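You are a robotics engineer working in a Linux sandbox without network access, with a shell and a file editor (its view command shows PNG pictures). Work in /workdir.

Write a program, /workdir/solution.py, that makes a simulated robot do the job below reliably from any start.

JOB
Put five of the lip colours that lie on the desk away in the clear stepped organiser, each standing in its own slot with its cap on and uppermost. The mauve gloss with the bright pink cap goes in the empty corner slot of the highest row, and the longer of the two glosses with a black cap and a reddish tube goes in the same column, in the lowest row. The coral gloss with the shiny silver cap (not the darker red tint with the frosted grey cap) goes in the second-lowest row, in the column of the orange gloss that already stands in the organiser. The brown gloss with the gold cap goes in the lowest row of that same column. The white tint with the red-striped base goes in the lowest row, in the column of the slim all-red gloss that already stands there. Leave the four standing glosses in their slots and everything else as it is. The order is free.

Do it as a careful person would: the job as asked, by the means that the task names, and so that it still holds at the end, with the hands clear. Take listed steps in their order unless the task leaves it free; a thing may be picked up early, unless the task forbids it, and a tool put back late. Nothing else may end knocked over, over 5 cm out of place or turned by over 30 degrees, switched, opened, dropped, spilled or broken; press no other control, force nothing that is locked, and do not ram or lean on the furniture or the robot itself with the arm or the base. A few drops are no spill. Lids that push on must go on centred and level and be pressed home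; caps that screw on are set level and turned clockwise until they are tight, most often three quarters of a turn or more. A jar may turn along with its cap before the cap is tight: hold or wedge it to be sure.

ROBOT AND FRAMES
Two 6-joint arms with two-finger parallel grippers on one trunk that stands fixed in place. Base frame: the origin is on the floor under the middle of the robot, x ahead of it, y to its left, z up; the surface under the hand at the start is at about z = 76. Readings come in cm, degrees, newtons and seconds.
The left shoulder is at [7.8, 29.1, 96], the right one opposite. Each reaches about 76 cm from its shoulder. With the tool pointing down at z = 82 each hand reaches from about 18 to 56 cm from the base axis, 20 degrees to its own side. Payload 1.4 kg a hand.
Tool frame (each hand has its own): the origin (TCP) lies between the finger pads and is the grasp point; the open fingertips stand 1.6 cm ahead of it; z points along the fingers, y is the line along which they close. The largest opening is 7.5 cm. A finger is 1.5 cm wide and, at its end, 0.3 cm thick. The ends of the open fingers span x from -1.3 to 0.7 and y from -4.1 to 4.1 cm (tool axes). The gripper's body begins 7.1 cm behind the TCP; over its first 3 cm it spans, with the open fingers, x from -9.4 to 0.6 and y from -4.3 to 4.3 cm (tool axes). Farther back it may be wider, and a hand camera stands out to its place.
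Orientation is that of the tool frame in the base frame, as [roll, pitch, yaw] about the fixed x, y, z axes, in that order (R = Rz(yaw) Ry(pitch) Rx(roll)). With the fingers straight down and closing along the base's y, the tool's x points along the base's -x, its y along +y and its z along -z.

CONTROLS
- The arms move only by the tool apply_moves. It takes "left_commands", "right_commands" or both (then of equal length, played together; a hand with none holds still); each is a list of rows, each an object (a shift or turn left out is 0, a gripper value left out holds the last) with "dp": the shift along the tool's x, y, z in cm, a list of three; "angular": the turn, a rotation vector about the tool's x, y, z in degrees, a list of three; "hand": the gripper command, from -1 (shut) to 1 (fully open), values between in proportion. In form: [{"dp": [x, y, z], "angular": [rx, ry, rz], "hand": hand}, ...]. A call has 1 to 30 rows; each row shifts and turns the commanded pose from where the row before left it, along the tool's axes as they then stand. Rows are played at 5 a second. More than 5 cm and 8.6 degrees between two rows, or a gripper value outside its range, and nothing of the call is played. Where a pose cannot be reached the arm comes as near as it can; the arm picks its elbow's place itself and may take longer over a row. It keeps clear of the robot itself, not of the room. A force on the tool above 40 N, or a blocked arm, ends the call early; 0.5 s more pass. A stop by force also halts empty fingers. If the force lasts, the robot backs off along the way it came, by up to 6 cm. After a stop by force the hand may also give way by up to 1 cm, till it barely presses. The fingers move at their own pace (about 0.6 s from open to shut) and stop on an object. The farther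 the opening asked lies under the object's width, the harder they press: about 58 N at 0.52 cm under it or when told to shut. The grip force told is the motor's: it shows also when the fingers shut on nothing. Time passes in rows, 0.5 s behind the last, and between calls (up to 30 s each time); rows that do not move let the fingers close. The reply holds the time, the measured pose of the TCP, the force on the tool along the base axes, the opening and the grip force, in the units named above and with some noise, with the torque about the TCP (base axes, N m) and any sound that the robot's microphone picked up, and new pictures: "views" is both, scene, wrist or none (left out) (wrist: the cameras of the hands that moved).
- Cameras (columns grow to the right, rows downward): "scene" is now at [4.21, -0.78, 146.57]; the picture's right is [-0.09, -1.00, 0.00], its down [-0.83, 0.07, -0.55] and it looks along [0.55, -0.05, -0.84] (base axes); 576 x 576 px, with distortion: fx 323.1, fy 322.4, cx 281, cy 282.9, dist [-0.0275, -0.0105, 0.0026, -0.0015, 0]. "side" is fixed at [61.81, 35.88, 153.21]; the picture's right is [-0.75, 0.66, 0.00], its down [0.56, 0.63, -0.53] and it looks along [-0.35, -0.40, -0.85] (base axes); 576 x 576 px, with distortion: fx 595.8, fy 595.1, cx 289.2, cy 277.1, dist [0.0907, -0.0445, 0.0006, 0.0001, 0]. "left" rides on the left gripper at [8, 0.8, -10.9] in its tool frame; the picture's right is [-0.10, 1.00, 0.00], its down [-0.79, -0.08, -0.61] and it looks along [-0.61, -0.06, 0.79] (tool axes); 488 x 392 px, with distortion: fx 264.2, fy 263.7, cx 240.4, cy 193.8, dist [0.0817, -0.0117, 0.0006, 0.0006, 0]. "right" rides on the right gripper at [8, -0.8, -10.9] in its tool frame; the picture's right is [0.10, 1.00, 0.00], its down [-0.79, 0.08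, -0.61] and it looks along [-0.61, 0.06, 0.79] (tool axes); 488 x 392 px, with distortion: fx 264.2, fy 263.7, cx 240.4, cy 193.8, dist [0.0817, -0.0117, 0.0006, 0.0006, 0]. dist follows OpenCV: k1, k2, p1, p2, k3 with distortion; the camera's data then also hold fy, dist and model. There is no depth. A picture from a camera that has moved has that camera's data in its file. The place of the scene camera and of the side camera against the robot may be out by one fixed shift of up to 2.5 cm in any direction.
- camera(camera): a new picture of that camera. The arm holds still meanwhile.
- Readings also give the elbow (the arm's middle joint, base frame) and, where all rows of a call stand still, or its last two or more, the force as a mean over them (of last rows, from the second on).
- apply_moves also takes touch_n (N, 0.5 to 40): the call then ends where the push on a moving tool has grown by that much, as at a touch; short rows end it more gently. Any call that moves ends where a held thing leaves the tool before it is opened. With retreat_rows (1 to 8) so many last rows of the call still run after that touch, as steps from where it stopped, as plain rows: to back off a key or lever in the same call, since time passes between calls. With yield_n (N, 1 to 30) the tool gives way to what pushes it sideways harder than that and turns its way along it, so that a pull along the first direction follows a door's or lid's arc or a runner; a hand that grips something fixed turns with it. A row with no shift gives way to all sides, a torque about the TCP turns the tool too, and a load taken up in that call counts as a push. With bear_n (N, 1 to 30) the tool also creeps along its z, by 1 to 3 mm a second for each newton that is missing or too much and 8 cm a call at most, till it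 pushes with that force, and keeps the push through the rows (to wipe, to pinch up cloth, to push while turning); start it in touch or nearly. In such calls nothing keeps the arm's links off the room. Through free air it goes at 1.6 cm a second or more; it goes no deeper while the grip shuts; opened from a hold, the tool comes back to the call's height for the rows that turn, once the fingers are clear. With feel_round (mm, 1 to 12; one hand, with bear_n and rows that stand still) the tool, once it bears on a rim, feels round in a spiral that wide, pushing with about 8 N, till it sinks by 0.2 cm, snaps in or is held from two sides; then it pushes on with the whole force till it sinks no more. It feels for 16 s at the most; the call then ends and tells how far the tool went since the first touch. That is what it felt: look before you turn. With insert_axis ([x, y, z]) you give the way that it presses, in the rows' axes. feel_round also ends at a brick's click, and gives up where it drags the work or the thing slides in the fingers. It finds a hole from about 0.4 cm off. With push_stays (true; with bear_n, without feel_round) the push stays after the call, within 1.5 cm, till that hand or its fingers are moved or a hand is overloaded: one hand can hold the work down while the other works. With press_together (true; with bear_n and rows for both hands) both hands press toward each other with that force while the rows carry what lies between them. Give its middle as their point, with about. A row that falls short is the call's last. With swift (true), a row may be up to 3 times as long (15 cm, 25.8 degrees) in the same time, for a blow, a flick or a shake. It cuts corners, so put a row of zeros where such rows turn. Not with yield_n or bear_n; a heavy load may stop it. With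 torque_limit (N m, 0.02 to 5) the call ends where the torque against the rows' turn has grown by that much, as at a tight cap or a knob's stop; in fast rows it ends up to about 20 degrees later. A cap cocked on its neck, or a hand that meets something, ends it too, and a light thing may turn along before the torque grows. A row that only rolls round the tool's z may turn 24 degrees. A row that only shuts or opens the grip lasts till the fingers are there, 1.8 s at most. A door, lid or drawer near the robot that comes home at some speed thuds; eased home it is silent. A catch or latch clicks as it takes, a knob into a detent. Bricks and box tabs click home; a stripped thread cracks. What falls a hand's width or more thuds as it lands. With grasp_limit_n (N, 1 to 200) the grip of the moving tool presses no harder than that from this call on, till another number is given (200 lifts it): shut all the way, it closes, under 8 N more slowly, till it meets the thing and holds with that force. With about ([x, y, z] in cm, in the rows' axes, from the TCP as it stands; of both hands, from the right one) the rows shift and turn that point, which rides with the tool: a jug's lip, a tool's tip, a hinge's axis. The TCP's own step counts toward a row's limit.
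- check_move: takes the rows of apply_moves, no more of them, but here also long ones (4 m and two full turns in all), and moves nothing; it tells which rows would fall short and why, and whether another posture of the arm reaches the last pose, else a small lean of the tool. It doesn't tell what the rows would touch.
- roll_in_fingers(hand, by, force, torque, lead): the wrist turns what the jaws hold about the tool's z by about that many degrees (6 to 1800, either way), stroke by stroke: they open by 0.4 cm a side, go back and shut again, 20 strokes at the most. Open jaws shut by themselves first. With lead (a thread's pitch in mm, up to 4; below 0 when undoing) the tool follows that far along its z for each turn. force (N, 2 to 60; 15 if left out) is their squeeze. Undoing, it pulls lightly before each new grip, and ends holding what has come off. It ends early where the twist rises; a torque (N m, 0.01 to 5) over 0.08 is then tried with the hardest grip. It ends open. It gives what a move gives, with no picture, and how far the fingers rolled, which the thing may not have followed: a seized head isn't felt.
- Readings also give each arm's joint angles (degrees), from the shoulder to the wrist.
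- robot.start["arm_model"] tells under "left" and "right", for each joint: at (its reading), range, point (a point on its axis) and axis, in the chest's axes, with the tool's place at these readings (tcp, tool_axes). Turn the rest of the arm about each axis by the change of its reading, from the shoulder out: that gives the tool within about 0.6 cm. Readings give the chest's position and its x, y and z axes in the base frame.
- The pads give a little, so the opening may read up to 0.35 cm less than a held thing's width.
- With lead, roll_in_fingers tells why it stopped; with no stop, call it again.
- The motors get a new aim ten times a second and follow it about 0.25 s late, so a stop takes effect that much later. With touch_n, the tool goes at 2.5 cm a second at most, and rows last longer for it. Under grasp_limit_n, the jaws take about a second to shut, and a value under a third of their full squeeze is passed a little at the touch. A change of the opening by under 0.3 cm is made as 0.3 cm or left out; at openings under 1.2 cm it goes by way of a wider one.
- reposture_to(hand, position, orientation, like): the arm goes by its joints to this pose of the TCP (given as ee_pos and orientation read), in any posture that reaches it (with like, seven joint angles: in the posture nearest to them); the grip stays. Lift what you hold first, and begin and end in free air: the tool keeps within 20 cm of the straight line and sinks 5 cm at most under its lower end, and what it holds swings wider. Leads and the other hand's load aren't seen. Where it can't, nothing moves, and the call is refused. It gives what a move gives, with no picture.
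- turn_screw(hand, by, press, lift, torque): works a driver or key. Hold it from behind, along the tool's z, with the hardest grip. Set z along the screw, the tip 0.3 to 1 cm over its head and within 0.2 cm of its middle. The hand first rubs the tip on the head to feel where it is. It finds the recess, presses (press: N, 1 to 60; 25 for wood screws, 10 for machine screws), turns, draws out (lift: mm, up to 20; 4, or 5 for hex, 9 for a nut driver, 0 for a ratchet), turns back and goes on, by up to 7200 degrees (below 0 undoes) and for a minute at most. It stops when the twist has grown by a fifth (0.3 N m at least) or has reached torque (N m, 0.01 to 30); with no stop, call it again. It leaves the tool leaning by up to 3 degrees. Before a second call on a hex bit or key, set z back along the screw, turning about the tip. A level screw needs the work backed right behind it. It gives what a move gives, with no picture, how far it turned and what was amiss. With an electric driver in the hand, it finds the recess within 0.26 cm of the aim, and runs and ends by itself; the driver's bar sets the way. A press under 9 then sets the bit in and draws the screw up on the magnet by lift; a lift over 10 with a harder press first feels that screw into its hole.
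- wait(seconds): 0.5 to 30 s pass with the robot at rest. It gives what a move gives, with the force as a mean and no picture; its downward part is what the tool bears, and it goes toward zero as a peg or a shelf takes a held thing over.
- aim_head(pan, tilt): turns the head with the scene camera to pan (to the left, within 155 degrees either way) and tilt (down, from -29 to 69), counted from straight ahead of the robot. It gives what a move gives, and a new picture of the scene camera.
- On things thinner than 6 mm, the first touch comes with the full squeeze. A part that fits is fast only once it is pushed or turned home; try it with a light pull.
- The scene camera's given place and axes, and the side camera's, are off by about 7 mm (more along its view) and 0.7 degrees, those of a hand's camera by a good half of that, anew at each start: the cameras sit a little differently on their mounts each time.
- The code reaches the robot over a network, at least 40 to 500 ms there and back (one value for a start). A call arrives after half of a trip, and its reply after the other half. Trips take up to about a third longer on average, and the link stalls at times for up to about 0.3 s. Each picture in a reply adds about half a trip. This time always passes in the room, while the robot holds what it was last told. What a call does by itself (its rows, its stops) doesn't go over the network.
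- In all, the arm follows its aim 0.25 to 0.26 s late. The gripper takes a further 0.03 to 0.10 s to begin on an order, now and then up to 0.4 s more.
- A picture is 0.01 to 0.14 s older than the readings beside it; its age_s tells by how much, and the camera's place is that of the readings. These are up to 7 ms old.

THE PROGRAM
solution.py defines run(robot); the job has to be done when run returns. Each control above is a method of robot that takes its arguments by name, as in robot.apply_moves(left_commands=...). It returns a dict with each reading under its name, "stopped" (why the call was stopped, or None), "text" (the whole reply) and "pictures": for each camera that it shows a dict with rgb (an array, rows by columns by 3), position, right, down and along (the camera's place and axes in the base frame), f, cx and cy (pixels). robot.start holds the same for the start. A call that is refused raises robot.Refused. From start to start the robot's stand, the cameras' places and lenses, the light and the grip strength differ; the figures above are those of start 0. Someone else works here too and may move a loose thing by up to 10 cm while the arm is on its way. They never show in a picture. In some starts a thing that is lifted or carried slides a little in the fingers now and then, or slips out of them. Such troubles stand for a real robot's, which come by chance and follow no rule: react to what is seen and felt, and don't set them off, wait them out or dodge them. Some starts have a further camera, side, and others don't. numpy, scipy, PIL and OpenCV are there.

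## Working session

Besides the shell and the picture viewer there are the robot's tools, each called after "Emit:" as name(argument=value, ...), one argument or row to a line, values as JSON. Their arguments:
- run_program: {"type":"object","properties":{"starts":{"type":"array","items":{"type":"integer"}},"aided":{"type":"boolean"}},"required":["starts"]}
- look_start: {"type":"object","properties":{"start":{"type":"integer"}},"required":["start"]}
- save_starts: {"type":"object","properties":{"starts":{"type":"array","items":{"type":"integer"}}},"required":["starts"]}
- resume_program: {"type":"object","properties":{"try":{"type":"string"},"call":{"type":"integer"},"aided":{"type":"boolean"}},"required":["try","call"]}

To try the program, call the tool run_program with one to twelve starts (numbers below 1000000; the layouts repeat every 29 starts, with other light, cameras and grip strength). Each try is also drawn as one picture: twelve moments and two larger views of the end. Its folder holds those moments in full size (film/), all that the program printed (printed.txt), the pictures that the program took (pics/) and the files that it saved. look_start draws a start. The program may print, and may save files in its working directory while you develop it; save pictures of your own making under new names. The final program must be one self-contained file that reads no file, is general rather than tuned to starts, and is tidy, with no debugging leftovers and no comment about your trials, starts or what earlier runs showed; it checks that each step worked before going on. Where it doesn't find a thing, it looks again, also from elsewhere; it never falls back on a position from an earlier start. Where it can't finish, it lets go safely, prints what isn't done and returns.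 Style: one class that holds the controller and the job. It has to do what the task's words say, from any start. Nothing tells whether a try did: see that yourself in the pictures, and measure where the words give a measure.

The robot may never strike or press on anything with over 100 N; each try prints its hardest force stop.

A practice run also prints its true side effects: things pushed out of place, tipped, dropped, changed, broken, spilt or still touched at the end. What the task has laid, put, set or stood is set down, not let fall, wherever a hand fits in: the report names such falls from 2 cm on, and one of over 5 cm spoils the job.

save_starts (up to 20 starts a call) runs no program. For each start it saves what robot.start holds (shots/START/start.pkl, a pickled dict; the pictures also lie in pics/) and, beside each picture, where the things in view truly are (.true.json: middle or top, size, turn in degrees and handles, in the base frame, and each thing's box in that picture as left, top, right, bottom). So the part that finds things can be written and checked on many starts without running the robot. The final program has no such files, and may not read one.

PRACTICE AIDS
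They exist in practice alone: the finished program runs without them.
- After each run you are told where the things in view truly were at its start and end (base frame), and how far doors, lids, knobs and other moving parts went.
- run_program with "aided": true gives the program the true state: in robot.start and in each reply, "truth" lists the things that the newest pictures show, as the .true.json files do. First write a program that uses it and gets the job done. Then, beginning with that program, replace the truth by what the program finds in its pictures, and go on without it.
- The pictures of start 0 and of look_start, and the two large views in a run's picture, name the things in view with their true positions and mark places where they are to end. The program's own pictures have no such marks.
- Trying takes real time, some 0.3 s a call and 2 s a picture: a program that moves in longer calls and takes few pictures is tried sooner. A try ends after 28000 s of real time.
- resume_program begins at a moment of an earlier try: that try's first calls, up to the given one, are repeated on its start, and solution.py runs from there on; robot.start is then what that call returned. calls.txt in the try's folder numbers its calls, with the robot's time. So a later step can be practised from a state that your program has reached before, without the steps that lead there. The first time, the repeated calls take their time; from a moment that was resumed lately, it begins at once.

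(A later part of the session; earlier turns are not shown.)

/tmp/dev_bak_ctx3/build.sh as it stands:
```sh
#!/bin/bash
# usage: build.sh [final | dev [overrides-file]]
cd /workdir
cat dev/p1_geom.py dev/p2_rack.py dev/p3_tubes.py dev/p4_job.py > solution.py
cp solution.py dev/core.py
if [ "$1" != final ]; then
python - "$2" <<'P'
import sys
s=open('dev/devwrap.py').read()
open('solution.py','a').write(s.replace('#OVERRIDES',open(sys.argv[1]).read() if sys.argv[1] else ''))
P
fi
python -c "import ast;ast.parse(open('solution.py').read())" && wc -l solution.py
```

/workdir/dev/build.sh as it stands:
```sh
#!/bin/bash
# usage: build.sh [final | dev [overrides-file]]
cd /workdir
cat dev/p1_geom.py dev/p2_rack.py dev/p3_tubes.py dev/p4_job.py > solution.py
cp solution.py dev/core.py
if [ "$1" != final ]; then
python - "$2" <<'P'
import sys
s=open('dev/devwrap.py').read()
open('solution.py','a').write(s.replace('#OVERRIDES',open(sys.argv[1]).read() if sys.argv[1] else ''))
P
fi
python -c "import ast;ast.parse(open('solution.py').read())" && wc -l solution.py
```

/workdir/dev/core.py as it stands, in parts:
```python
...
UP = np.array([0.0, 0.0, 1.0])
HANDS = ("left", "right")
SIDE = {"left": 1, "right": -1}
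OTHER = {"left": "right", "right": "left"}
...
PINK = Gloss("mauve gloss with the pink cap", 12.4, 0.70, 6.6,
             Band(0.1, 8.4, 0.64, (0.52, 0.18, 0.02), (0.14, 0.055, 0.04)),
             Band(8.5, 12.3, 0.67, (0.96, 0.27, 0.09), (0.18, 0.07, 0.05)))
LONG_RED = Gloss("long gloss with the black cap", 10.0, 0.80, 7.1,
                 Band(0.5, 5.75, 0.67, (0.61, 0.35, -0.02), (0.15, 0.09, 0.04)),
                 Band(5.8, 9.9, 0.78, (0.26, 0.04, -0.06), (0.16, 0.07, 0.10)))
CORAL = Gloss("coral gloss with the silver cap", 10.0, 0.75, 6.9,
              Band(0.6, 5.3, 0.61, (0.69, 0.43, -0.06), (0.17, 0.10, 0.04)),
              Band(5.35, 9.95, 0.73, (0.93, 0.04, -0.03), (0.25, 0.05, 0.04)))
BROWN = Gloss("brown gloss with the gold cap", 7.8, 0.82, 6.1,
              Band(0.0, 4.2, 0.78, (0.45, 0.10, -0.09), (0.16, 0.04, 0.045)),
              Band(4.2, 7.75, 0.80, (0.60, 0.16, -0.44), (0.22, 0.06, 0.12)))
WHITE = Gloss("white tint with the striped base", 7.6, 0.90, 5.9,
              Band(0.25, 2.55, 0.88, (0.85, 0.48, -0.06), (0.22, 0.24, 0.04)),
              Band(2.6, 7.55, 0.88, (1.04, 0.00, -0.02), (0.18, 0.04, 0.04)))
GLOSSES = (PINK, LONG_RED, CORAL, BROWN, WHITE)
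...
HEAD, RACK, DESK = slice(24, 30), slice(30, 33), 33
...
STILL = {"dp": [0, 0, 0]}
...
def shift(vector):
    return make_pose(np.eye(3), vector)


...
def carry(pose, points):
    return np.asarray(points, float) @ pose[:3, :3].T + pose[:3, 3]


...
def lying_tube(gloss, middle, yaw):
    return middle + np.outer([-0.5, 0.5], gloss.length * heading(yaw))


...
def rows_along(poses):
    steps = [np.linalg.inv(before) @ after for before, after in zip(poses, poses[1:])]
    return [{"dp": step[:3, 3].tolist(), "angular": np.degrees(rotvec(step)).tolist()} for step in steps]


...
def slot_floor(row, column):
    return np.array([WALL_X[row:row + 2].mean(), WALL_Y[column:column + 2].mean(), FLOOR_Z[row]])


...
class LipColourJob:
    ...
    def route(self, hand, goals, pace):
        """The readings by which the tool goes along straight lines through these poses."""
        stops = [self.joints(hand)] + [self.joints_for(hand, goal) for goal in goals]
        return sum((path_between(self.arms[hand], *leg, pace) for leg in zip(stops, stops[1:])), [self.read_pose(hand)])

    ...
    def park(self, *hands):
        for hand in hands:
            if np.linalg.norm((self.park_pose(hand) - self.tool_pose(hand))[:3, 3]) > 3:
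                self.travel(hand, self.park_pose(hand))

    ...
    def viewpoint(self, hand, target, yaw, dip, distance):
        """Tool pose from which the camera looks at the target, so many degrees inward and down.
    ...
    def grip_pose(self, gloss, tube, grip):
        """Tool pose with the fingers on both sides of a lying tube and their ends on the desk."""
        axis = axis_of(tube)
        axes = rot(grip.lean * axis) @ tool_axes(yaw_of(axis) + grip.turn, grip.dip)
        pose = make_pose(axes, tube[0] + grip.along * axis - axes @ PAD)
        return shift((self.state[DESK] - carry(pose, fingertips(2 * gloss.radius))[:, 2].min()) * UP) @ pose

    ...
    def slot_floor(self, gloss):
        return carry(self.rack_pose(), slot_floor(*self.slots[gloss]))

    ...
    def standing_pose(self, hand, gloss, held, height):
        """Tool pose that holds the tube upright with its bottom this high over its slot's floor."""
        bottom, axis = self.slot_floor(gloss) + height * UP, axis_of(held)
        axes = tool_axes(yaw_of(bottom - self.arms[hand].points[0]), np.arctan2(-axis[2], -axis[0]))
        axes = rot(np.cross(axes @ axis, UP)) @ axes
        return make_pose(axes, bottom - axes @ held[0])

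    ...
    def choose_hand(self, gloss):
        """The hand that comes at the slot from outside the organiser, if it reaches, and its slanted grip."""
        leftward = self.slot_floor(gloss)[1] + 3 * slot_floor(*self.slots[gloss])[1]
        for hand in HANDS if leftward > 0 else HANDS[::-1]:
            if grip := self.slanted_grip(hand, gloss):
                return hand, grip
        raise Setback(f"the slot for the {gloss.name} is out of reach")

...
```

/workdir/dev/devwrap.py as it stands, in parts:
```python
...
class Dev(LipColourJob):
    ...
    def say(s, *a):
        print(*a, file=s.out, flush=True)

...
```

```bash
cd /workdir && cat dev/p2_rack.py dev/p3_tubes.py
```

```text
# ---------------------------------------------------------------- seeing the organiser

def rim_model():
    """Points along the organiser's bright edges, their directions, and which of them are real.

    The others continue the grid by one slot all round, where nothing should be seen.
    """
    xs = np.r_[WALL_X[0] - PITCH, WALL_X, WALL_X[-1] + PITCH]
    ys = np.r_[WALL_Y[0] + PITCH, WALL_Y, WALL_Y[-1] - PITCH]
    zs = np.r_[2 * RIM_Z[0] - RIM_Z[1], RIM_Z, RIM_Z[-1] + 1]
    edges = []
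    for i, j in itertools.product(range(len(xs)), range(len(ys))):
        corner = np.array([xs[i], ys[j], zs[i]])
        on_row, on_column = 0 < i <= len(WALL_X), 0 < j <= len(WALL_Y)
        if on_column and i <= len(WALL_X):
            edges.append((corner, [xs[i + 1], ys[j], zs[i + 1]], 0 < i <= ROWS))
        if 0 < i <= ROWS and j <= len(WALL_Y):
            edges.append((corner, [xs[i], ys[j + 1], zs[i]], 0 < j <= COLUMNS))
        if on_row and j in (1, len(WALL_Y)):
            edges.append((corner, corner - 2.5 * UP, True))
    starts, ends, real = (np.array(part) for part in zip(*edges))
    points = starts[:, None] + np.array([0.25, 0.5, 0.75])[:, None] * (ends - starts)[:, None]
    return points.reshape(-1, 3), unit(ends - starts).repeat(3, 0), real.repeat(3)


RIM_POINTS, RIM_DIRECTIONS, RIM_REAL = rim_model()
RIM_MIDDLE = RIM_POINTS[RIM_REAL].mean(0)
LOOSE_FIT, CLOSE_FIT = (0.1, 2.0), (0.02, 0.4)


def slot_floor(row, column):
    return np.array([WALL_X[row:row + 2].mean(), WALL_Y[column:column + 2].mean(), FLOOR_Z[row]])


def curvature(view):
    """Second derivatives of the picture's brightness, in which thin bright lines stand out."""
    grey = blur(np.log(view.rgb.mean(2) + 20), 1.1)
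    return -np.dstack([cv2.Sobel(grey, -1, 2, 0, ksize=1), cv2.Sobel(grey, -1, 1, 1, ksize=1) / 4,
                       cv2.Sobel(grey, -1, 0, 2, ksize=1)]) / 0.016


def rim_pixels(view, which=RIM_REAL):
    """Pixels and line normals of the rim points, for a view placed in the organiser's frame."""
    pixels = project(view, RIM_POINTS[which])
    along = unit(project(view, RIM_POINTS[which] + 0.1 * RIM_DIRECTIONS[which]) - pixels)
    return pixels, along[:, ::-1] * [-1, 1]


def line_strength(curves, pixels, normals):
    along = normals[..., ::-1] * [-1, 1]
    mean = sum(sample(curves, pixels + step * along) for step in (-2, 0, 2)) / 3
    nx, ny = normals[..., 0], normals[..., 1]
    return mean[..., 0] * nx * nx + 2 * mean[..., 1] * nx * ny + mean[..., 2] * ny * ny


def nearest_rims(view, curves, reach):
    """For each rim point the pixel of the bright line nearby, the line's normal and a weight."""
    pixels, normals = rim_pixels(view)
    steps = np.arange(-reach, reach + 0.1, 0.5)
    strength = line_strength(curves, pixels[:, None] + steps[:, None] * normals[:, None], normals[:, None])
    strength = np.minimum(strength, 3 + 0.1 * strength) * np.exp(-0.25 * (steps / reach) ** 2)
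    best = np.clip(strength.argmax(1), 1, len(steps) - 2)
    before, peak, after = (strength[np.arange(len(best)), best + k] for k in (-1, 0, 1))
    offset = steps[best] + np.clip(0.25 * (before - after) / np.minimum(before - 2 * peak + after, -1e-6), -0.5, 0.5)
    return pixels + offset[:, None] * normals, normals, np.clip(peak, 0, 1) * in_picture(view, pixels)


def rim_misses(view, found):
    pixels, normals, _ = found
    return ((project(view, RIM_POINTS[RIM_REAL]) - pixels) * normals).sum(1)


def fit_rims(view, curves, reaches, spread):
    """Move the view, by about spread (turn, shift), until the rims lie on the picture's lines."""
    def moved(x):
        return view._replace(pose=view.pose @ nudge(x))

    x, stiffness = np.zeros(6), np.repeat(spread, 3) ** -2.0
    for reach in reaches:
        found = nearest_rims(moved(x), curves, reach)
        for _ in range(3):
            miss, slope = jacobian(lambda x: rim_misses(moved(x), found), x)
            weight = found[2] / (1 + (4 * miss / reach) ** 2)
            x = x - np.linalg.solve(slope.T @ (slope * weight[:, None]) + np.diag(stiffness),
                                    slope.T @ (weight * miss) + stiffness * x)
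    return moved(x)


def rim_evidence(view, curves):
    """Evidence that the organiser is where this view puts it, and the share of its visible rims that show."""
    pixels, normals = rim_pixels(view, slice(None))
    shown = np.clip(line_strength(curves, pixels, normals), -1, 1).reshape(-1, 3).mean(1)
    grey = view.rgb.mean(2)
    visible = in_picture(view, pixels) & (sample(grey, pixels) > 0.45 * np.percentile(grey, 75))
    visible, real = visible.reshape(-1, 3).all(1), RIM_REAL[::3]
    inside, outside = shown[visible & real], shown[visible & ~real]
    evidence = (inside - 0.3).sum() - np.maximum(outside - 0.3, 0).sum()
    return evidence / real.sum(), inside.sum() / max(len(inside), 4)


def search_rims(views, curves, window, spread, merit):
    """The fit of the rims with the most merit that starts from any of these guesses at one picture's view."""
    across, skew = (curves[..., 0] - curves[..., 2]) / 2, curves[..., 1]
    size = np.hypot(across, skew) + 1e-6
    strength = np.clip((curves[..., 0] + curves[..., 2]) / 2 + size, 0, 1) * np.minimum(size, 0.5)
    lines = blur(np.dstack([across, skew]) * (strength / size)[..., None], 1.2)
    lines = np.pad(lines, ((window,) * 2, (window,) * 2, (0, 0)))
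    windows = sliding_window_view(lines, (2 * window + 1,) * 2, (0, 1))[..., ::2, ::2]
    guesses = []
    for view in views:
        pixels, normals = rim_pixels(view)
        seen = in_picture(view, pixels)
        (u, v), (nx, ny) = np.round(pixels[seen]).astype(int).T, normals[seen].T
        weights = np.c_[nx * nx - ny * ny, 2 * nx * ny].astype(np.float32)
        match = np.tensordot(weights, windows[v, u], 2)
        offset = 2 * np.array(np.unravel_index(match.argmax(), match.shape))[::-1] - window
        guesses.append((match.max(), project(view, RIM_MIDDLE), offset, view))
    guesses.sort(key=lambda guess: -guess[0])
    fits, tried = [fit_rims(views[0], curves, (7, 5, 4, 3, 2), spread)], []
    for _, middle, offset, view in guesses:
        if len(tried) < 8 and all(np.linalg.norm(middle + offset - other) > 4 for other in tried):
            tried.append(middle + offset)
            turn = np.cross(rays(view, view.centre + offset), rays(view, view.centre))
            aimed = view._replace(pose=turn_about(turn, view.pose[:3, 3]) @ view.pose)
            fits.append(fit_rims(aimed, curves, (5, 4, 3, 2, 2), spread))
    best = max(fits, key=merit)
    for _ in range(4):
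        steps = [(PITCH * i, PITCH * j, i) for i in (-1, 0, 1) for j in (-1, 0, 1) if i or j]
        fits = [fit_rims(best._replace(pose=shift(step) @ best.pose), curves, (3, 2, 2), spread) for step in steps]
        rival = max(fits, key=merit)
        if merit(rival) <= merit(best):
            break
        best = rival
    return best


# ---------------------------------------------------------------- seeing the desk and the tubes

MAP_CORNER, MAP_STEP, MAP_SHAPE = np.array([10.0, -56.0]), 0.25, (290, 448)
# Where a tube is sampled from side to side, in radii, and how far its surface comes forward there.
ACROSS = np.float32([-1.55, -1.2, -0.8, -0.45, 0, 0.45, 0.8, 1.2, 1.55])
BULGE = np.sqrt(np.maximum(1 - ACROSS ** 2, 0))
EDGE_WEIGHTS = np.float32([1, 2, 2])
BARE, UPRIGHT_SLACK = (1, 0, 0), 1.5


def level_grid(corner, step, shape, height):
    """Points at one height, with x growing down the rows and y along the columns."""
    return np.dstack([*(corner[:, None, None] + step * np.indices(shape)), np.full(shape, height)])


def desk_colour(image, step):
    """The bare desk's colour, as it changes smoothly under a picture taken from above."""
    small = cv2.resize(image, None, fx=2 * step, fy=2 * step, interpolation=cv2.INTER_AREA)
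    grey = small.mean(2)
    colour = np.ones_like(small) * np.median(small[grey >= np.median(grey[grey > 0])], axis=0)
    for tolerance, width in ((0.4, 12), (0.15, 6), (0.08, 4)):
        ratio = small / colour
        bare = ((abs(ratio.mean(2) - 1) < tolerance) & (np.ptp(ratio, axis=2) < 0.12 * ratio.mean(2)))
        bare = np.dstack([bare] * 3).astype(np.float32)
        colour = (blur(small * bare, width) + 0.01 * colour) / (blur(bare, width) + 0.01)
    return cv2.resize(colour, image.shape[1::-1])


def tones(ratio):
    """Brightness, red over green and blue over green of colours given as a share of the desk's."""
    grey = ratio.mean(-1)
    red, green, blue = np.moveaxis(ratio, -1, 0) / (grey + 0.3)
    return np.stack([grey, red - green, blue - green], -1)


def bare_desk(view, height):
    image = sample(view.rgb, project(view, level_grid(MAP_CORNER, MAP_STEP, MAP_SHAPE, height)))
    tone = tones(blur(image, 1.2) / desk_colour(image, MAP_STEP))
    return (np.abs(tone - BARE) < [0.16, 0.07, 0.07]).all(2).astype(np.uint8)


def clearance(bare, points, tube, margin):
    """Distance on the desk's map from these points to anything but this tube."""
    ends = np.round((tube[:, :2] - MAP_CORNER) / MAP_STEP).astype(int)[:, ::-1].tolist()
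    bare = cv2.line(bare.copy(), *ends, 1, int(2 * margin / MAP_STEP))
    distance = cv2.distanceTransform(bare, cv2.DIST_L2, 5) * MAP_STEP
    return sample(distance, (points[..., 1::-1] - MAP_CORNER[::-1]) / MAP_STEP)


def toned(view):
    """The view with each pixel's tone against the desk or wall round it, in place of its colour."""
    return view._replace(rgb=tones(blur(view.rgb, 0.8) / desk_colour(view.rgb, 0.1)).astype(np.float32))


def wiped(view, mask):
    """The toned view with bare desk in place of what the mask covers."""
    return view._replace(rgb=np.float32(view.rgb + mask[..., None] * (BARE - view.rgb)))


def own_gripper(views):
    """Mask of what is dark in all these toned views of one hand's camera."""
    dark = np.max([view.rgb[..., 0] for view in views], 0) < 0.6
    _, labels = cv2.connectedComponents(dark.astype(np.uint8))
    return blur(cv2.dilate(np.float32(dark & np.isin(labels, labels[-1])), None, iterations=4), 1.5)


def novelty(view, backdrop, point):
    """How surely each pixel shows something that is not in an earlier view of the things round this point."""
    eye, pixels = view.pose[:3, 3], np.dstack(np.indices(view.rgb.shape[:2])[::-1])
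    before = sample(backdrop.rgb, project(backdrop, eye + np.linalg.norm(point - eye) * rays(view, pixels)))
    now, before = blur(view.rgb, 1.2) + 8, blur(before, 1.2) + 8
    before *= np.median(now / before, axis=(0, 1))
    ratio = np.log(now / np.clip(now, cv2.erode(before, None), cv2.dilate(before, None)))
    return np.clip(blur(np.ptp(ratio, axis=2) / 0.1 + np.abs(ratio.mean(2)) / 0.3, 1.5) - 0.3, 0, 1)


def likeness(tone, band, slack=1.0):
    return np.exp(-0.5 * (((tone - np.float32(band.tone)) / np.float32(band.spread) / slack) ** 2).sum(-1))


def tube_evidence(view, gloss, tubes, slack=1.0):
    """For each guess, the share of the gloss's length that shows its colour between two edges."""
    tubes = np.float32(tubes)
    axis = unit(tubes[:, 1] - tubes[:, 0])
    across = unit(np.cross(axis, np.float32(view.pose[:3, 3]) - tubes[:, 0]))
    outline = ACROSS[:, None] * across[:, None] + BULGE[:, None] * np.cross(across, axis)[:, None]
    evidence = 0.0
    for band in (gloss.body, gloss.cap):
        count = int((band.end - band.start) / 0.4)
        step = (band.end - band.start) / count
        stations = band.start + step * (np.arange(-2, count + 2, dtype=np.float32) + 0.5)
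        middles = tubes[:, :1] + stations[:, None] * axis[:, None]
        tone = sample(view.rgb, project(view, middles[:, :, None] + band.radius * outline[:, None]), BARE)
        contrast = sum(np.abs(tone[:, :, inner] - tone[:, :, outer]) @ EDGE_WEIGHTS
                       for inner, outer in (([2, 6], [1, 7]), ([3, 5], [0, 8])))
        edges = np.sqrt((contrast / (contrast + 0.35)).prod(-1))
        shown = likeness(tone[:, :, 3:6].mean(2), band, slack) * edges
        evidence = evidence + step * shown @ np.r_[-0.7, -1, 2, 1.7, np.ones(count - 4), 1.7, 2, -1, -0.7]
    return evidence / (gloss.length + 2.7)


def climb(score, guesses, step, random):
    """The best of these guesses after rounds of ever smaller random changes, and its score."""
    for shrink in 0.7 ** np.arange(9):
        best = guesses[np.argsort(-score(guesses))[:20]]
        guesses = np.r_[best, best.repeat(15, 0) + shrink * step * random.normal(size=(300, len(step)))]
    scores = score(guesses)
    return guesses[scores.argmax()], scores.max()


def axis_rays(view, band, tube):
    """Rays midway between the two edges of a roughly known tube, all along this band, and their weights."""
    axis, eye = axis_of(tube), view.pose[:3, 3]
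    across, steps = band.radius * unit(np.cross(axis, eye - tube[0])), np.linspace(-2, 2, 41)
    middles = tube[0] + np.linspace(band.start + 0.3, band.end - 0.3, 16)[:, None] * axis
    tone = cv2.blur(sample(view.rgb, project(view, middles[:, None] + steps[:, None] * across)), (1, 3))
    slope = np.sqrt(np.abs(np.gradient(tone, axis=1)) @ EDGE_WEIGHTS)
    paired = sum(slope[:, 14 - half:27 - half] * slope[:, 14 + half:27 + half] for half in (9, 10, 11))
    peak = np.maximum(paired - 0.7 * paired.max(1, keepdims=True), 1e-9)
    middles += (peak @ steps[14:27] / peak.sum(1))[:, None] * across
    return unit(middles - eye), likeness(tone[:, 15:26].mean(1), band, 2.5) * np.minimum(paired.max(1) / 0.2, 1)


def axis_misses(view, seen, tube):
    """By how many times their usual scatter these weighted rays pass beside the tube's axis."""
    (lines, weights), ends = seen, tube - view.pose[:3, 3]
    return weights * (lines @ unit(np.cross(*ends))) * np.linalg.norm(ends[0]) / 0.08


def find_lying(view, gloss, height, allowed, random):
    """Where a toned view shows the gloss lying, among the points that allowed(points) admits, and the evidence."""
    def tubes(guesses):
        axis = np.c_[np.cos(guesses[:, 2]), np.sin(guesses[:, 2]), np.zeros(len(guesses))]
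        ends = np.array([0, gloss.length]) - (gloss.body.start + gloss.body.end) / 2
        return np.c_[guesses[:, :2], np.full(len(guesses), height)][:, None] + ends[:, None] * axis[:, None]

    def score(guesses):
        ends = tubes(guesses)
        return tube_evidence(view, gloss, ends) * allowed(np.linspace(ends[:, 0], ends[:, 1], 4)).all(0)

    def misses(guess):
        sideways = [axis_misses(view, band, tubes(guess[None])[0]) for band in seen]
        return np.hstack([*sideways, (guess - rough) / [0.2, 0.2, 0.1]])

    grid = level_grid(MAP_CORNER, MAP_STEP, MAP_SHAPE, height)
    alike = blur(likeness(sample(view.rgb, project(view, grid)), gloss.body), 1.5)
    ridge = (alike - blur(alike, 5)) * (alike >= cv2.dilate(alike, None) - 0.02) * allowed(grid)
    places = grid.reshape(-1, 3)[np.argsort(-ridge.ravel())[:300:2], :2]
    guesses = np.array([[x, y, yaw] for x, y in places for yaw in np.radians(range(0, 360, 12))])
    rough, evidence = climb(score, guesses, np.array([0.5, 0.5, 0.08]), random)
    best = rough
    for _ in range(4):
        seen = [axis_rays(view, band, tubes(best[None])[0]) for band in (gloss.body, gloss.cap)]
        best = least_squares(misses, best, loss="soft_l1").x
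    return tubes(best[None])[0], evidence


def isolated(view, backdrop, point):
    """The toned view with all that an earlier one shows too wiped away."""
    return wiped(toned(view), 1 - novelty(view, backdrop, point))


def find_upright(views, gloss, frame, pivot, spread, random):
    """Where these toned views show a tube that is expected along the frame's z, and each one's evidence.

    The frame's origin is pivot above the tube's bottom; it may turn (x, y) and shift by about spread.
    """
    def tubes(changes):
        axes = Rotation.from_rotvec(changes[:, :2] @ np.eye(2, 3)).apply(UP)
        return carry(frame, changes[:, None, 2:] + np.array([[-pivot], [gloss.length - pivot]]) * axes[:, None])

    def evidence(changes):
        return np.array([tube_evidence(view, gloss, tubes(changes), UPRIGHT_SLACK) for view in views])

    def score(changes):
        return np.sqrt(np.maximum(evidence(changes), 0)).sum(0) - 0.004 * ((changes / spread) ** 2).sum(1)

    def misses(change):
        sideways = [axis_misses(view, band, tubes(change[None])[0]) for view, band in zip(views, seen)]
        return np.hstack([*sideways, change / usual, (change[4] - rough[4]) / 0.05])

    guesses = spread * random.uniform(-2.5, 2.5, (5000, 5)) * (random.random((5000, 5)) < 0.65)
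    usual = np.minimum(spread, [0.035, 0.035, 0.25, 0.25, 0.4])
    change = rough = climb(score, guesses, usual, random)[0]
    below_fingers = gloss.body._replace(end=min(gloss.body.end, 5.7))
    for _ in range(3):
        seen = [axis_rays(view, below_fingers, tubes(change[None])[0]) for view in views]
        change = least_squares(misses, change, loss="soft_l1", x_scale=spread).x
    return tubes(change[None])[0], evidence(change[None])[:, 0]


def standing_evidence(views, gloss, slots):
    """For each slot, the evidence in these toned views of the organiser that the gloss stands in it."""
    ring = [np.zeros(3), *map(heading, np.radians(range(0, 360, 60)))]
    stances = np.array([[0.25 * foot, 0.25 * foot + gloss.length * unit(UP + 0.06 * lean)]
                        for foot, lean in itertools.product(ring, ring)])
    return np.array([sum(tube_evidence(view, gloss, slot_floor(*slot) + stances, UPRIGHT_SLACK) for view in views).max()
                     for slot in slots]) / len(views)
```

```bash
cd /workdir && cat dev/devwrap.py dev/lg.sh dev/w12.py dev/lib.py dev/marg.py; ls runs | tail -30
```

```text
# ================= DEV ONLY
import pickle, sys, time, traceback
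np.set_printoptions(precision=2, suppress=True, linewidth=220)
NAMES = {PINK: 'pink-cap lip gloss', LONG_RED: 'long red black-cap lip gloss', CORAL: 'silver-cap lip gloss',
         BROWN: 'gold-cap lip gloss', WHITE: 'red-striped lip tint'}
BODY = {PINK: 9.2, LONG_RED: 6.8, CORAL: 6.4, BROWN: 5.2, WHITE: 3.7}


EVID, _find_upright = [], find_upright


def find_upright(*a):
    tube, e = _find_upright(*a); EVID.append(e); return tube, e


class Spy:
    def __init__(s, robot, job):
        s._r, s._j, s.start, s.Refused, s.n = robot, job, robot.start, robot.Refused, 0

    def __getattr__(s, name):
        def call(**k):
            r = getattr(s._r, name)(**k); s.n += 1; j = s._j; j.last_text = r.get('text')
            if 'truth' in r and r.get('pictures'):
                j.truth = r['truth']; j.track_rack()
            if name == 'apply_moves' and (not j.quiet or r['stopped']):
                h = 'left' if 'left_commands' in k else 'right'
                j.say(f"#{s.n} t{r['time_s']:.0f} {h[0]} n{len(k[h + '_commands'])}", {a: b for a, b in k.items() if 'commands' not in a and a != 'insert_axis'} or '',
                      r[h + '_ee_pos'], 'F', r[h + '_contact_force'], 'o', r[h + '_opening'], r[h + '_grasp_force'], r['stopped'] or '',
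                      [l for l in r['text'].split('\n') if 'sound' in l.lower() or 'heard' in l.lower()] or '')
            if name == 'aim_head':
                k = dict(camera='scene')
            if name in ('camera', 'aim_head'):
                j.shots.append(dict(cam=k['camera'], pic=r['pictures'][k['camera']], truth=r.get('truth'), call=s.n, tag=j.tag,
                                    read={a: b for a, b in j.readings.items() if a not in ('pictures', 'truth', 'text', 'arm_model')}))
            return r
        return call


class Dev(LipColourJob):
    quiet, rack_true = False, None

    def __init__(s, robot):
        s.shots, s.out, s.truth, s.tag = [], open('log.txt', 'w'), None, ''
        super().__init__(Spy(robot, s))

    def say(s, *a):
        print(*a, file=s.out, flush=True)

    def note(s, shot, **k):
        shot.update(rack_true=s.rack_true, state=s.state.copy(), tools={h: s.tool_pose(h) for h in HANDS}, rack=s.rack_pose(), **k)
        shot['pose'] = s.placed(shot['cam'], view_of(shot['pic'])).pose

    def picture(s, camera):
        v = super().picture(camera); s.note(s.shots[-1]); return v

    def track_rack(s):
        T = {t['name']: t for t in s.truth}
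        known = {'back row first slot': (3, 0), 'front row first slot': (0, 0), 'second row sixth slot': (1, 5), 'front row sixth slot': (0, 5), 'front row fourth slot': (0, 3)}
        P = [(slot_floor(*rc), T[n]['top'], T[n]['yaw']) for n, rc in known.items() if n in T]
        if P:
            A, B = np.array([p[0] for p in P]), np.array([p[1] for p in P]); yaw = np.radians(P[0][2] + 90)
            if len(P) > 2:
                a, b = A - A.mean(0), B - B.mean(0); yaw = np.arctan2(np.cross(a, b)[:, 2].sum(), (a * b)[:, :2].sum())
            s.rack_true = make_pose(rot(yaw * UP), (B - A @ rot(yaw * UP).T).mean(0))

    def true_tube(s, gloss, truth=None):
        T = {t['name']: t for t in (truth or s.truth or [])}
        b, c = T.get(NAMES[gloss]), T.get(NAMES[gloss] + ' cap')
        if not b:
            return None
        a = unit(np.array(c['centre']) - b['centre']) if c else None
        if b['tilt'] == 90 and (a is None or abs(b['yaw'] + 90) < 1):
            a = heading(np.radians(b['yaw'] + 90))
        if a is None:
            return None
        return np.array(b['centre']) + np.outer([-BODY[gloss] / 2, gloss.length - BODY[gloss] / 2], a)

    def register(s, camera, view, first=False):
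        g = s.from_rack(camera, view); t = time.time(); ok = super().register(camera, view, first); w = s.from_rack(camera, view)
        s.say(f'  pic{len(s.shots) - 1} reg', camera, 'first' if first else '', ok, np.round(rim_evidence(w, curvature(view)), 2), 'd', carry(np.linalg.inv(w.pose), RIM_MIDDLE) - carry(np.linalg.inv(g.pose), RIM_MIDDLE),
              np.degrees(rotvec(np.linalg.inv(g.pose) @ w.pose)), 'rack', s.state[RACK] * [1, 1, 57.3], '%.2f' % s.state[DESK],
              *(['off', np.degrees(s.state[OFFSETS[camera]]), 'sway', s.state[SWAY[camera]] * np.repeat([57.3, 1], 3)] if camera in HANDS else [s.state[HEAD] * np.repeat([57.3, 1], 3)]), '%.1fs' % (time.time() - t))
        for shot in s.shots[::-1]:
            if shot['cam'] == camera:
                s.note(shot, registered=ok); break
        return ok

    def keeps_clear(s, hand, pose):
        ok = super().keeps_clear(hand, pose)
        if not ok: s.say('  not clear', hand, pose[:3, 3], np.degrees(s.joints_for(hand, pose)).round(), s.last_text[:150])
        return ok

    def move(s, hand, *goals, **k):
        aim = s.route(hand, goals, 3.0)[-1]; super().move(hand, *goals, **k)
        d = np.linalg.norm((s.read_pose(hand) - aim)[:3, 3])
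        if d > 1.8: s.say('  short by %.1f' % d)

    def spot(s, camera, view, gloss, allowed):
        tube, e = super().spot(camera, view, gloss, allowed); t = s.true_tube(gloss); s.shots[-1].update(kind='survey' if s.shots[-1]['cam'] == 'scene' else 'down', found=tube, evidence=e)
        s.say(f'  pic{len(s.shots) - 1} spot', s.shots[-1]['cam'], 'e %.2f' % e, tube.mean(0), 'yaw %.0f' % np.degrees(yaw_of(axis_of(tube))), '' if t is None else f'err {(tube - t)[:, :2].ravel()}')
        return tube, e

    def sight_held(s, hand, gloss):
        held = s.held
        try: super().sight_held(hand, gloss)
        except Setback:
            s.say('  held FAILED', EVID[-2:]); raise
        new = s.held; t = s.true_tube(gloss)
        for shot in s.shots[-2:]: shot.update(kind='held', holder=hand, held=held, found=new)
        est = carry(np.linalg.inv(s.rack_pose()) @ s.tool_pose(hand), new)
        s.say('  held e', EVID[-1], new.ravel(), 'moved', (new - held)[0], 'turn %.1f' % np.degrees(np.cross(axis_of(held), axis_of(new))[1]), 'miss', est[0] - slot_floor(*s.slots[gloss]), 'lean', np.degrees(axis_of(est))[:2],
              '' if t is None or s.rack_true is None else f'err {(est - carry(np.linalg.inv(s.rack_true), t))[0]}')

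    def shows_in_slot(s, view, gloss):
        s.say('  in slot %.2f' % standing_evidence([toned(view)], gloss, [s.slots[gloss]])[0]); return super().shows_in_slot(view, gloss)

    def choose_slots(s, *views):
        super().choose_slots(*views); s.say('  slots', list(s.slots.values()))

    def persist(s, step, tries):
        def logged(count):
            try: step(count)
            except Setback as e:
                s.quiet = False; s.say('\n!!!!! setback', e, f'#{s.robot.n}'); raise
        return super().persist(logged, tries)

    def touch_down(s, hand):
        super().touch_down(hand)
        s.say('  touch: tips at', carry(s.tool_pose(hand), fingertips(s.opening(hand)))[:, 2], 'desk %.2f' % s.state[DESK])

    def steer(s, hand, point, way):
        s.quiet = True; super().steer(hand, point, way); s.quiet = False
        print(' ', carry(s.tool_pose(hand), point) - s.slot_floor(s.gloss), end='', file=s.out)

    def lower(s, *a):
        super().lower(*a); s.say(' lower', s.bottom_miss(*a[:2])[2] < a[2] + 0.1, f'#{s.robot.n}')

    def settle(s, hand, goal, point=PAD):
        super().settle(hand, goal, point)
        s.say('  settled', carry(s.tool_pose(hand), point) - carry(goal, point), np.degrees(rotvec(np.linalg.inv(goal) @ s.tool_pose(hand))))

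    def put_away(s, gloss, *a):
        s.tag = NAMES[gloss]; s.gloss = gloss; s.say('=====', gloss.name); return super().put_away(gloss, *a)

#OVERRIDES


def run(robot):
    job = Dev(robot)
    try:
        job.run()
    except Exception:
        traceback.print_exc()
    for shot in job.shots:
        shot['pic'] = dict(shot['pic'], rgb=np.asarray(shot['pic']['rgb'], np.uint8))
    pickle.dump(dict(shots=job.shots, mounts=job.mounts), open('shots.pkl', 'wb'))
#!/bin/bash
# compact log view
grep -v '^#' runs/$1/log.txt | grep -v settled | sed -e 's/ rack \[.*//' -e 's/^  \[.*\] lower/ lower/' -e 's/held e \(\[[^]]*\]\) \[[^]]*\]/held \1/' | cut -c1-150
exec(open('dev/lib.py').read())
st=pickle.load(open("shots/0/start.pkl",'rb'))
class R: start=st
j=LipColourJob(R)
for (dx,dy) in ((0,0),(5,-5),(10,0)):
    j.state[RACK]=[59.7+dx,1.4+dy,-0.02]
    for way in ((25, 40, 32), (50, 30, 28), (10, 28, 24),(48,30,29)):
      line=''
      for ch in ((0,0),(4,6),(-4,4),(4,-4),(-5,-3)):
        hand='left'; target=carry(j.rack_pose(), RIM_MIDDLE)
        yaw,dip=np.radians(np.array(ch)+way[:2])*[-1,1]; rs=[]
        for farther in range(0,24,2):
            eye = target - (way[2] + farther) * tool_axes(yaw, dip)[:, 2]
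            axes = tool_axes(yaw, dip + np.radians(20)); pose = make_pose(axes, eye - axes @ j.mounts[hand][:3, 3])
            rs.append(j.room(hand,pose))
        k=int(np.argmax(np.array(rs)>8)); line+=f' | {ch} +{2*k} {rs[k]:.0f} max {max(rs):.0f}'
      print((dx,dy),way,line)
import sys,pickle,time,glob,json
sys.path.insert(0,'dev')
exec(''.join(open(f'dev/{p}.py').read() for p in ('p1_geom','p2_rack','p3_tubes','p4_job')))
from sheet import sheet
np.set_printoptions(precision=2,suppress=True,linewidth=250)
NAMES = {PINK: 'pink-cap lip gloss', LONG_RED: 'long red black-cap lip gloss', CORAL: 'silver-cap lip gloss', BROWN: 'gold-cap lip gloss', WHITE: 'red-striped lip tint'}
BY={v:k for k,v in NAMES.items()}
BODY = {PINK: 9.2, LONG_RED: 6.8, CORAL: 6.4, BROWN: 5.2, WHITE: 3.7}
def rpy(a):
    r,p,y=np.radians(a); return rot([0,0,y])@rot([0,p,0])@rot([r,0,0])
def readpose(r,h): return make_pose(rpy(r[h+'_orientation']),r[h+'_ee_pos'])
def load(r): return pickle.load(open(f'{r}/shots.pkl' if r.startswith('runs') else f'runs/{r}/shots.pkl','rb'))
def true_tube(g,truth):
    T={t['name']:t for t in truth or []}; b,c=T.get(NAMES[g]),T.get(NAMES[g]+' cap')
    if not b: return None
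    a=unit(np.array(c['centre'])-b['centre']) if c else None
    if b['tilt']==90 and (a is None or abs(b['yaw']+90)<1): a=heading(np.radians(b['yaw']+90))
    if a is None: return None
    return np.array(b['centre'])+np.outer([-BODY[g]/2,g.length-BODY[g]/2],a)
def vw(s): return view_of(s['pic'])._replace(pose=s['pose'])
DATA=sorted(glob.glob('runs/009_*')+glob.glob('runs/010_*'))
import sys,re,glob,numpy as np
np.set_printoptions(precision=2,suppress=True,linewidth=200)
def arr(s): return np.array(s.split(),float)
for d in sorted(sum((glob.glob(f'runs/{a}*') for a in sys.argv[1:]),[])):
    try: L=open(d+'/log.txt').read().split('\n')
    except FileNotFoundError: continue
    sc=[];dn=[];held=[];herr=[];slot=[];sh=[];ev=[];fails=0;serr=[];derr=[];F=0;sb=[];lf=0
    for l in L:
        if m:=re.search(r'spot (\w+) e ([\d.-]+)',l):
            (sc if m[1]=='scene' else dn).append(float(m[2]))
            if k:=re.search(r'err \[([^]]*)\]',l): (serr if m[1]=='scene' else derr).append(np.abs(arr(k[1])).max())
        if m:=re.search(r'held e \[([^]]*)\]',l):
            held.append(arr(m[1]))
            if k:=re.search(r'err \[([^]]*)\]',l): herr.append(np.linalg.norm(arr(k[1])[:2]))
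        if m:=re.search(r'in slot ([\d.-]+)',l): slot.append(float(m[1]))
        if m:=re.search(r'reg (\w+) (first)? (True|False) \[([^]]*)\]',l):
            if m[3]=='True': ev.append(arr(m[4])[0]); sh.append(arr(m[4])[1])
            else: fails+=1
        if m:=re.search(r' F \[([^]]*)\]',l): F=max(F,np.linalg.norm(arr(m[1].replace(',',' '))))
        if '!!!!!' in l: sb.append(l[14:110])
        if 'lower False' in l: lf+=1
    mx=lambda a:max(a) if len(a) else 0
    mn=lambda a:min(a) if len(a) else 0
    print(d[5:],'survey %.2f (err %.1f) down %.2f (err %.1f)'%(mn(sc),mx(serr),mn(dn),mx(derr)),'held',np.min(held,0) if held else '','err %.2f slot %.2f rim %.2f share %.2f regfail %d F %.0f lowF %d'%(mx(herr),mn(slot),mn(ev),mn(sh),fails,F,lf))
    for s in sb: print('     ',s)
017_start11
017_start19
017_start20
017_start21
017_start22
017_start26
018_start100
018_start101
018_start102
018_start103
018_start104
018_start105
018_start106
018_start107
018_start108
018_start109
019_start1201
019_start150934
019_start20456
019_start333331
019_start3377
019_start47771
019_start508262
019_start5848
019_start777017
019_start83020
019_start9013
019_start951443
020_start83020
021_start83020
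```

```bash
cd /workdir && ls runs/019_start83020 && cat runs/019_start83020/printed.txt && grep -n -i "stop\|block" runs/019_start83020/calls.txt | head -20; sed -n 380,440p runs/019_start83020/calls.txt | cut -c1-220
```

```text
calls.txt
film
film.png
pics
printed.txt
solution.py
Setback: the long gloss with the black cap would not line up with its slot.
Setback: the long gloss with the black cap would not line up with its slot.
Setback: the long gloss with the black cap would not line up with its slot.
Setback: the left arm stopped in row 3 (left hand): the force on the tool passed its limit at 48 N (the readings are from after the stop); the commanded pose is now the measured one.
Setback: the left arm stopped in row 4 (left hand): the arm was blocked; the commanded pose is now the measured one.
Setback: the left hand does not get to its place.
All five lip colours stand in their slots.
380 589.7 s wait
381 590.0 s camera
382 592.0 s wait
383 592.2 s camera
384 594.7 s apply_moves
385 595.7 s apply_moves
386 596.6 s apply_moves
387 597.8 s apply_moves
388 599.0 s wait
389 599.3 s camera
390 601.2 s wait
391 601.5 s camera
392 603.8 s apply_moves
393 605.0 s apply_moves
394 606.1 s apply_moves
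395 607.3 s apply_moves
396 608.4 s apply_moves
397 609.7 s wait
398 610.0 s camera
399 611.8 s wait
400 612.0 s camera
401 614.5 s apply_moves
402 615.6 s apply_moves
403 616.8 s apply_moves
404 617.9 s apply_moves
405 619.1 s apply_moves
406 620.2 s apply_moves
407 621.2 s apply_moves
408 622.2 s apply_moves
409 623.2 s apply_moves
410 624.1 s apply_moves
411 625.4 s wait
412 625.7 s camera
413 627.6 s wait
414 627.9 s camera
415 630.1 s apply_moves
416 631.1 s apply_moves
417 632.1 s apply_moves
418 633.0 s apply_moves
419 634.0 s apply_moves
420 635.3 s apply_moves
421 638.7 s apply_moves
422 640.0 s wait
423 640.2 s camera
424 643.0 s apply_moves
425 644.5 s apply_moves
426 647.9 s apply_moves
427 652.7 s apply_moves
428 652.9 s camera
429 653.8 s check_move
430 654.0 s check_move
431 654.3 s check_move
432 654.6 s check_move
433 654.9 s check_move
434 655.1 s check_move
435 655.3 s check_move
436 655.6 s check_move
437 655.9 s check_move
438 659.9 s apply_moves
439 661.2 s wait
440 661.4 s camera
```

```bash
cd /workdir && cat runs/021_start83020/printed.txt | cut -c1-400; ls dev
```

```text
[59.26, 12.83, 90.26] [52.69, 5.62, 91.73]
[0.3, -0.1, 0] every row is in reach
[1.0, -0.4, 0] left hand would fall short: row 1 (row 1: the arm would meet the other arm; short by 1.1 cm and 0.0 degrees; no clear posture reaches the last pose from here; it does wit
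[2, 0, 0] every row is in reach
[0, -1, 0] left hand would fall short: row 1 (row 1: the arm would meet the other arm; short by 1.0 cm and 0.0 degrees; no clear posture reaches the last pose from here; it does wit
[0, 1, 0] every row is in reach
[0, 0, -5] left hand would fall short: row 1 (row 1: the arm would meet the other arm; short by 4.9 cm and 0.0 degrees; no clear posture reaches the last pose from here; it does wit
[1, -0.4, -5] left hand would fall short: row 1 (row 1: the arm would meet the other arm; short by 5.1 cm and 0.0 degrees; no clear posture reaches the last pose from here; it does wit
base.py
build.sh
core.py
devwrap.py
e1.py
e2.py
final_v1.py
fits.pkl
judge.py
kin.py
lg.sh
lib.py
marg.py
mont.py
obs.pkl
ov_aided.py
ov_both.py
ov_check.py
ov_creep.py
ov_fric.py
ov_scramble.py
ov_touch.py
p1_geom.py
p2_rack.py
p3_tubes.py
p4_job.py
sheet.py
show.py
summ.py
t1.py
t10.py
t11.py
t12.py
t13.py
t2.py
t3.py
t4.py
t5.py
t6.py
t7.py
t8.py
t9.py
v1.py
v2.py
v3.py
v4.py
v5.py
v6.py
v7.py
v8.py
vis.py
w1.py
w10.py
w11.py
w11s.py
w12.py
w2.py
w3.py
w4.py
w5.py
w6.py
w7.py
w8.py
w9.py
```

```bash
cd /workdir && cat > dev/ov_clear.py <<'E'
    def run(s):
        import re
        s.park(*HANDS); s.searches = 1
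        s.slots = {PINK: (3, 0), LONG_RED: (0, 0), CORAL: (1, 5), BROWN: (0, 5), WHITE: (0, 3)}
        for dx, dy in ((0, 0), (5, -5), (5, 5), (10, 0), (5, 0)):
            s.state[RACK] = [59.7 + dx, 1.4 + dy, -0.02]
            for gloss in GLOSSES:
                hand, grip = s.choose_hand(gloss); other = OTHER[hand]
                tube = lying_tube(gloss, s.state[DESK] * UP + gloss.radius * UP, 0.0)
                held = carry(np.linalg.inv(s.grip_pose(gloss, tube, grip)), tube)
                line = f'{dx},{dy} {gloss.name[:6]} {hand[0]}'
                for way in ((48, 30, 29), (48, 30, 33), (56, 30, 29), (56, 30, 32)):
                    try: view = s.viewpoint(other, s.slot_floor(gloss) + 3.0 * UP, *way)
                    except Setback: line += ' | none'; continue
                    far = np.linalg.norm((view @ s.mounts[other])[:3, 3] - s.slot_floor(gloss) - 3 * UP)
                    line += f' | {far:.0f}:'
                    for height in (0.0, 5.0):
                        low = s.standing_pose(hand, gloss, held, height)
                        side = np.array([0, -SIDE[hand], 0.])
                        a = rows_along(s.route(other, [view], 12.0))
                        away = shift(-6 * side) @ low
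                        b = rows_along(s.route(hand, [away], 12.0))
                        poses = [s.route(hand, [shift(k * side) @ low], 12.0)[-1] for k in range(-6, 13)]
                        n = max(len(a), len(b)); c = rows_along(poses)
                        A = a + [STILL] * (n - len(a) + len(c)); B = b + [STILL] * (n - len(b)) + c
                        try: text = s.robot.check_move(**{other + '_commands': A, hand + '_commands': B})['text']
                        except s.robot.Refused as e: text = 'row 0: REFUSED ' + str(e)
                        m = re.search(r'row (\d+): ([^;]*)', text)
                        line += ' ok' if not m else f' {int(m[1]) - n - 6}' + ('' if 'other arm' in m[2] else '(' + m[2][:30] + ')')
                s.say(line)
E
dev/build.sh dev dev/ov_clear.py
```

```text
1464 solution.py
```

Emit:
run_program(
  starts=[0],
  aided=true,
)

```text
start 0: the program ran to its end; ended at 53 s after 202 calls; force stops 0; side effects: none; picture: runs/022_start0/film.png
truly, at the start (base frame, cm): pink-cap lip gloss middle [32.6, 16.0, 76.7], turned -90.0 degrees; back row first slot top [63.6, 7.5, 78.7], turned -91.0 degrees; silver-cap lip gloss middle [31.2, -8.0, 76.8], turned -90.0 degrees; second row sixth slot top [58.3, -4.9, 77.1], turned -91.0 degrees; long red black-cap lip gloss middle [31.4, 8.0, 76.8], turned -90.0 degrees; front row first slot top [56.1, 7.7, 76.3], turned -91.0 degrees; red-striped lip tint middle [31.8, 0.0, 76.9], turned -90.0 degrees; front row fourth slot top [55.9, 0.2, 76.3], turned -91.0 degrees; gold-cap lip gloss middle [32.6, -16.0, 76.8], turned -90.0 degrees; front row sixth slot top [55.8, -4.8, 76.3], turned -91.0 degrees; gold-cap lip gloss cap middle [34.8, -16.0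, 76.8], turned -90.0 degrees; silver-cap lip gloss cap middle [33.9, -8.0, 76.8], turned -90.0 degrees; pink-cap lip gloss cap middle [35.5, 16.0, 76.7], turned -90.0 degrees; long red black-cap lip gloss cap middle [33.9, 8.0, 76.8], turned -90.0 degrees; red-striped lip tint cap middle [34.7, 0.0, 76.9], turned -90.0 degrees; purple lip cream middle [48.1, -7.3, 76.8], turned -13.0 degrees
truly, at the end (base frame, cm): pink-cap lip gloss middle [32.6, 16.0, 76.7], turned -90.0 degrees; back row first slot top [63.6, 7.5, 78.7], turned -91.0 degrees; silver-cap lip gloss middle [31.2, -8.0, 76.8], turned -90.0 degrees; second row sixth slot top [58.3, -4.9, 77.1], turned -91.0 degrees; long red black-cap lip gloss middle [31.4, 8.0, 76.8], turned -90.0 degrees; front row first slot top [56.1, 7.7, 76.3], turned -91.0 degrees; red-striped lip tint middle [31.8, 0.0, 76.9], turned -90.0 degrees; front row fourth slot top [55.9, 0.2, 76.3], turned -91.0 degrees; gold-cap lip gloss middle [32.6, -16.0, 76.8], turned -90.0 degrees; front row sixth slot top [55.8, -4.8, 76.3], turned -91.0 degrees; gold-cap lip gloss cap middle [34.8, -16.0, 76.8], turned -90.0 degrees; pink-cap lip gloss cap middle [35.5, 16.0, 76.7], turned -90.0 degrees; teal hair claw middle [51.8, -45.9, 78.7], turned -86.0 degrees; maroon hair claw middle [53.1, -34.1, 78.8], turned -98.0 degrees; teal hair claw jaw middle [53.8, -45.7, 78.0], turned to -0.0 degrees (shut 0.0, open 50.0); maroon hair claw jaw middle [55.1, -34.4, 78.1], turned to -0.0 degrees (shut 0.0, open 50.0)
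truly, parts that move: teal hair claw jaw turns from 0 (shut) to 50 (open) degrees: -0 at the start, -0 to -0 on the way, -0 at the end; maroon hair claw jaw turns from 0 (shut) to 50 (open) degrees: -0 at the start, -0 to -0 on the way, -0 at the end
```

```bash
cd /workdir && grep -v '^#' runs/022_start0/log.txt
```

```text
0,0 mauve  l | 29: 3 3 | 33: 7 6 | 29: 4 4 | 32: 7 7
0,0 long g l | 29: 3 3 | 33: 7 7 | 29: 5 5 | 32: 7 7
0,0 coral  r | 29: 4 4 | 33: 8 7 | 29: 5 5 | 32: 8 8
0,0 brown  r | 29: 4 4 | 33: 8 8 | 29: 5 5 | 32: 8 8
0,0 white  r | 29: 5 5 | 33: 9 9 | 29: 6 6 | 32: 9 9
5,-5 mauve  l | 29: 3 3 | 33: 7 7 | 31: 6 7 | 32: 7 8
5,-5 long g l | 29: 4 4 | 33: 8 7 | 29: 5 5 | 32: 8 8
5,-5 coral  r | 29: 2 2 | 33: 6 6 | 29: 4 4 | 32: 6 6
5,-5 brown  r | 29: 2 3 | 33: 6 6 | 29: 4 4 | 32: 7 7
5,-5 white  r | 29: 3 4 | 33: 8 7 | 29: 5 5 | 32: 8 8
5,5 mauve  l | 35: 8 7 | 35: 8 7 | 39: ok 11 | 38: ok 11
5,5 long g l | 29: 2 2 | 33: 6 5 | 29: 4 4 | 32: 6 6
5,5 coral  r | 29: 4 4 | 33: 8 8 | 29: 5 5 | 32: 8 8
5,5 brown  r | 29: 4 4 | 33: 9 8 | 29: 5 6 | 32: 8 9
5,5 white  l | 29: 3 3 | 33: 7 7 | 29: 4 5 | 32: 7 8
10,0 mauve  l | 41: ok ok | 41: ok ok | 49: ok ok | 50: ok ok
10,0 long g l | 29: 3 3 | 33: 6 6 | 29: 4 4 | 32: 7 7
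10,0 coral  r | 29: 3 3 | 33: 7 6 | 31: 6 6 | 32: 7 7
10,0 brown  r | 29: 3 3 | 33: 7 7 | 29: 4 4 | 32: 7 7
10,0 white  r | 29: 4 4 | 33: 8 8 | 29: 5 5 | 32: 8 8
5,0 mauve  l | 31: 4 4 | 33: 6 6 | 35: 10 9 | 34: 9 9
5,0 long g l | 29: 3 3 | 33: 7 6 | 29: 4 4 | 32: 7 7
5,0 coral  r | 29: 3 3 | 33: 7 7 | 29: 4 4 | 32: 7 7
5,0 brown  r | 29: 3 4 | 33: 7 7 | 29: 4 5 | 32: 8 8
5,0 white  r | 29: 4 4 | 33: 9 8 | 29: 5 6 | 32: 8 9
```

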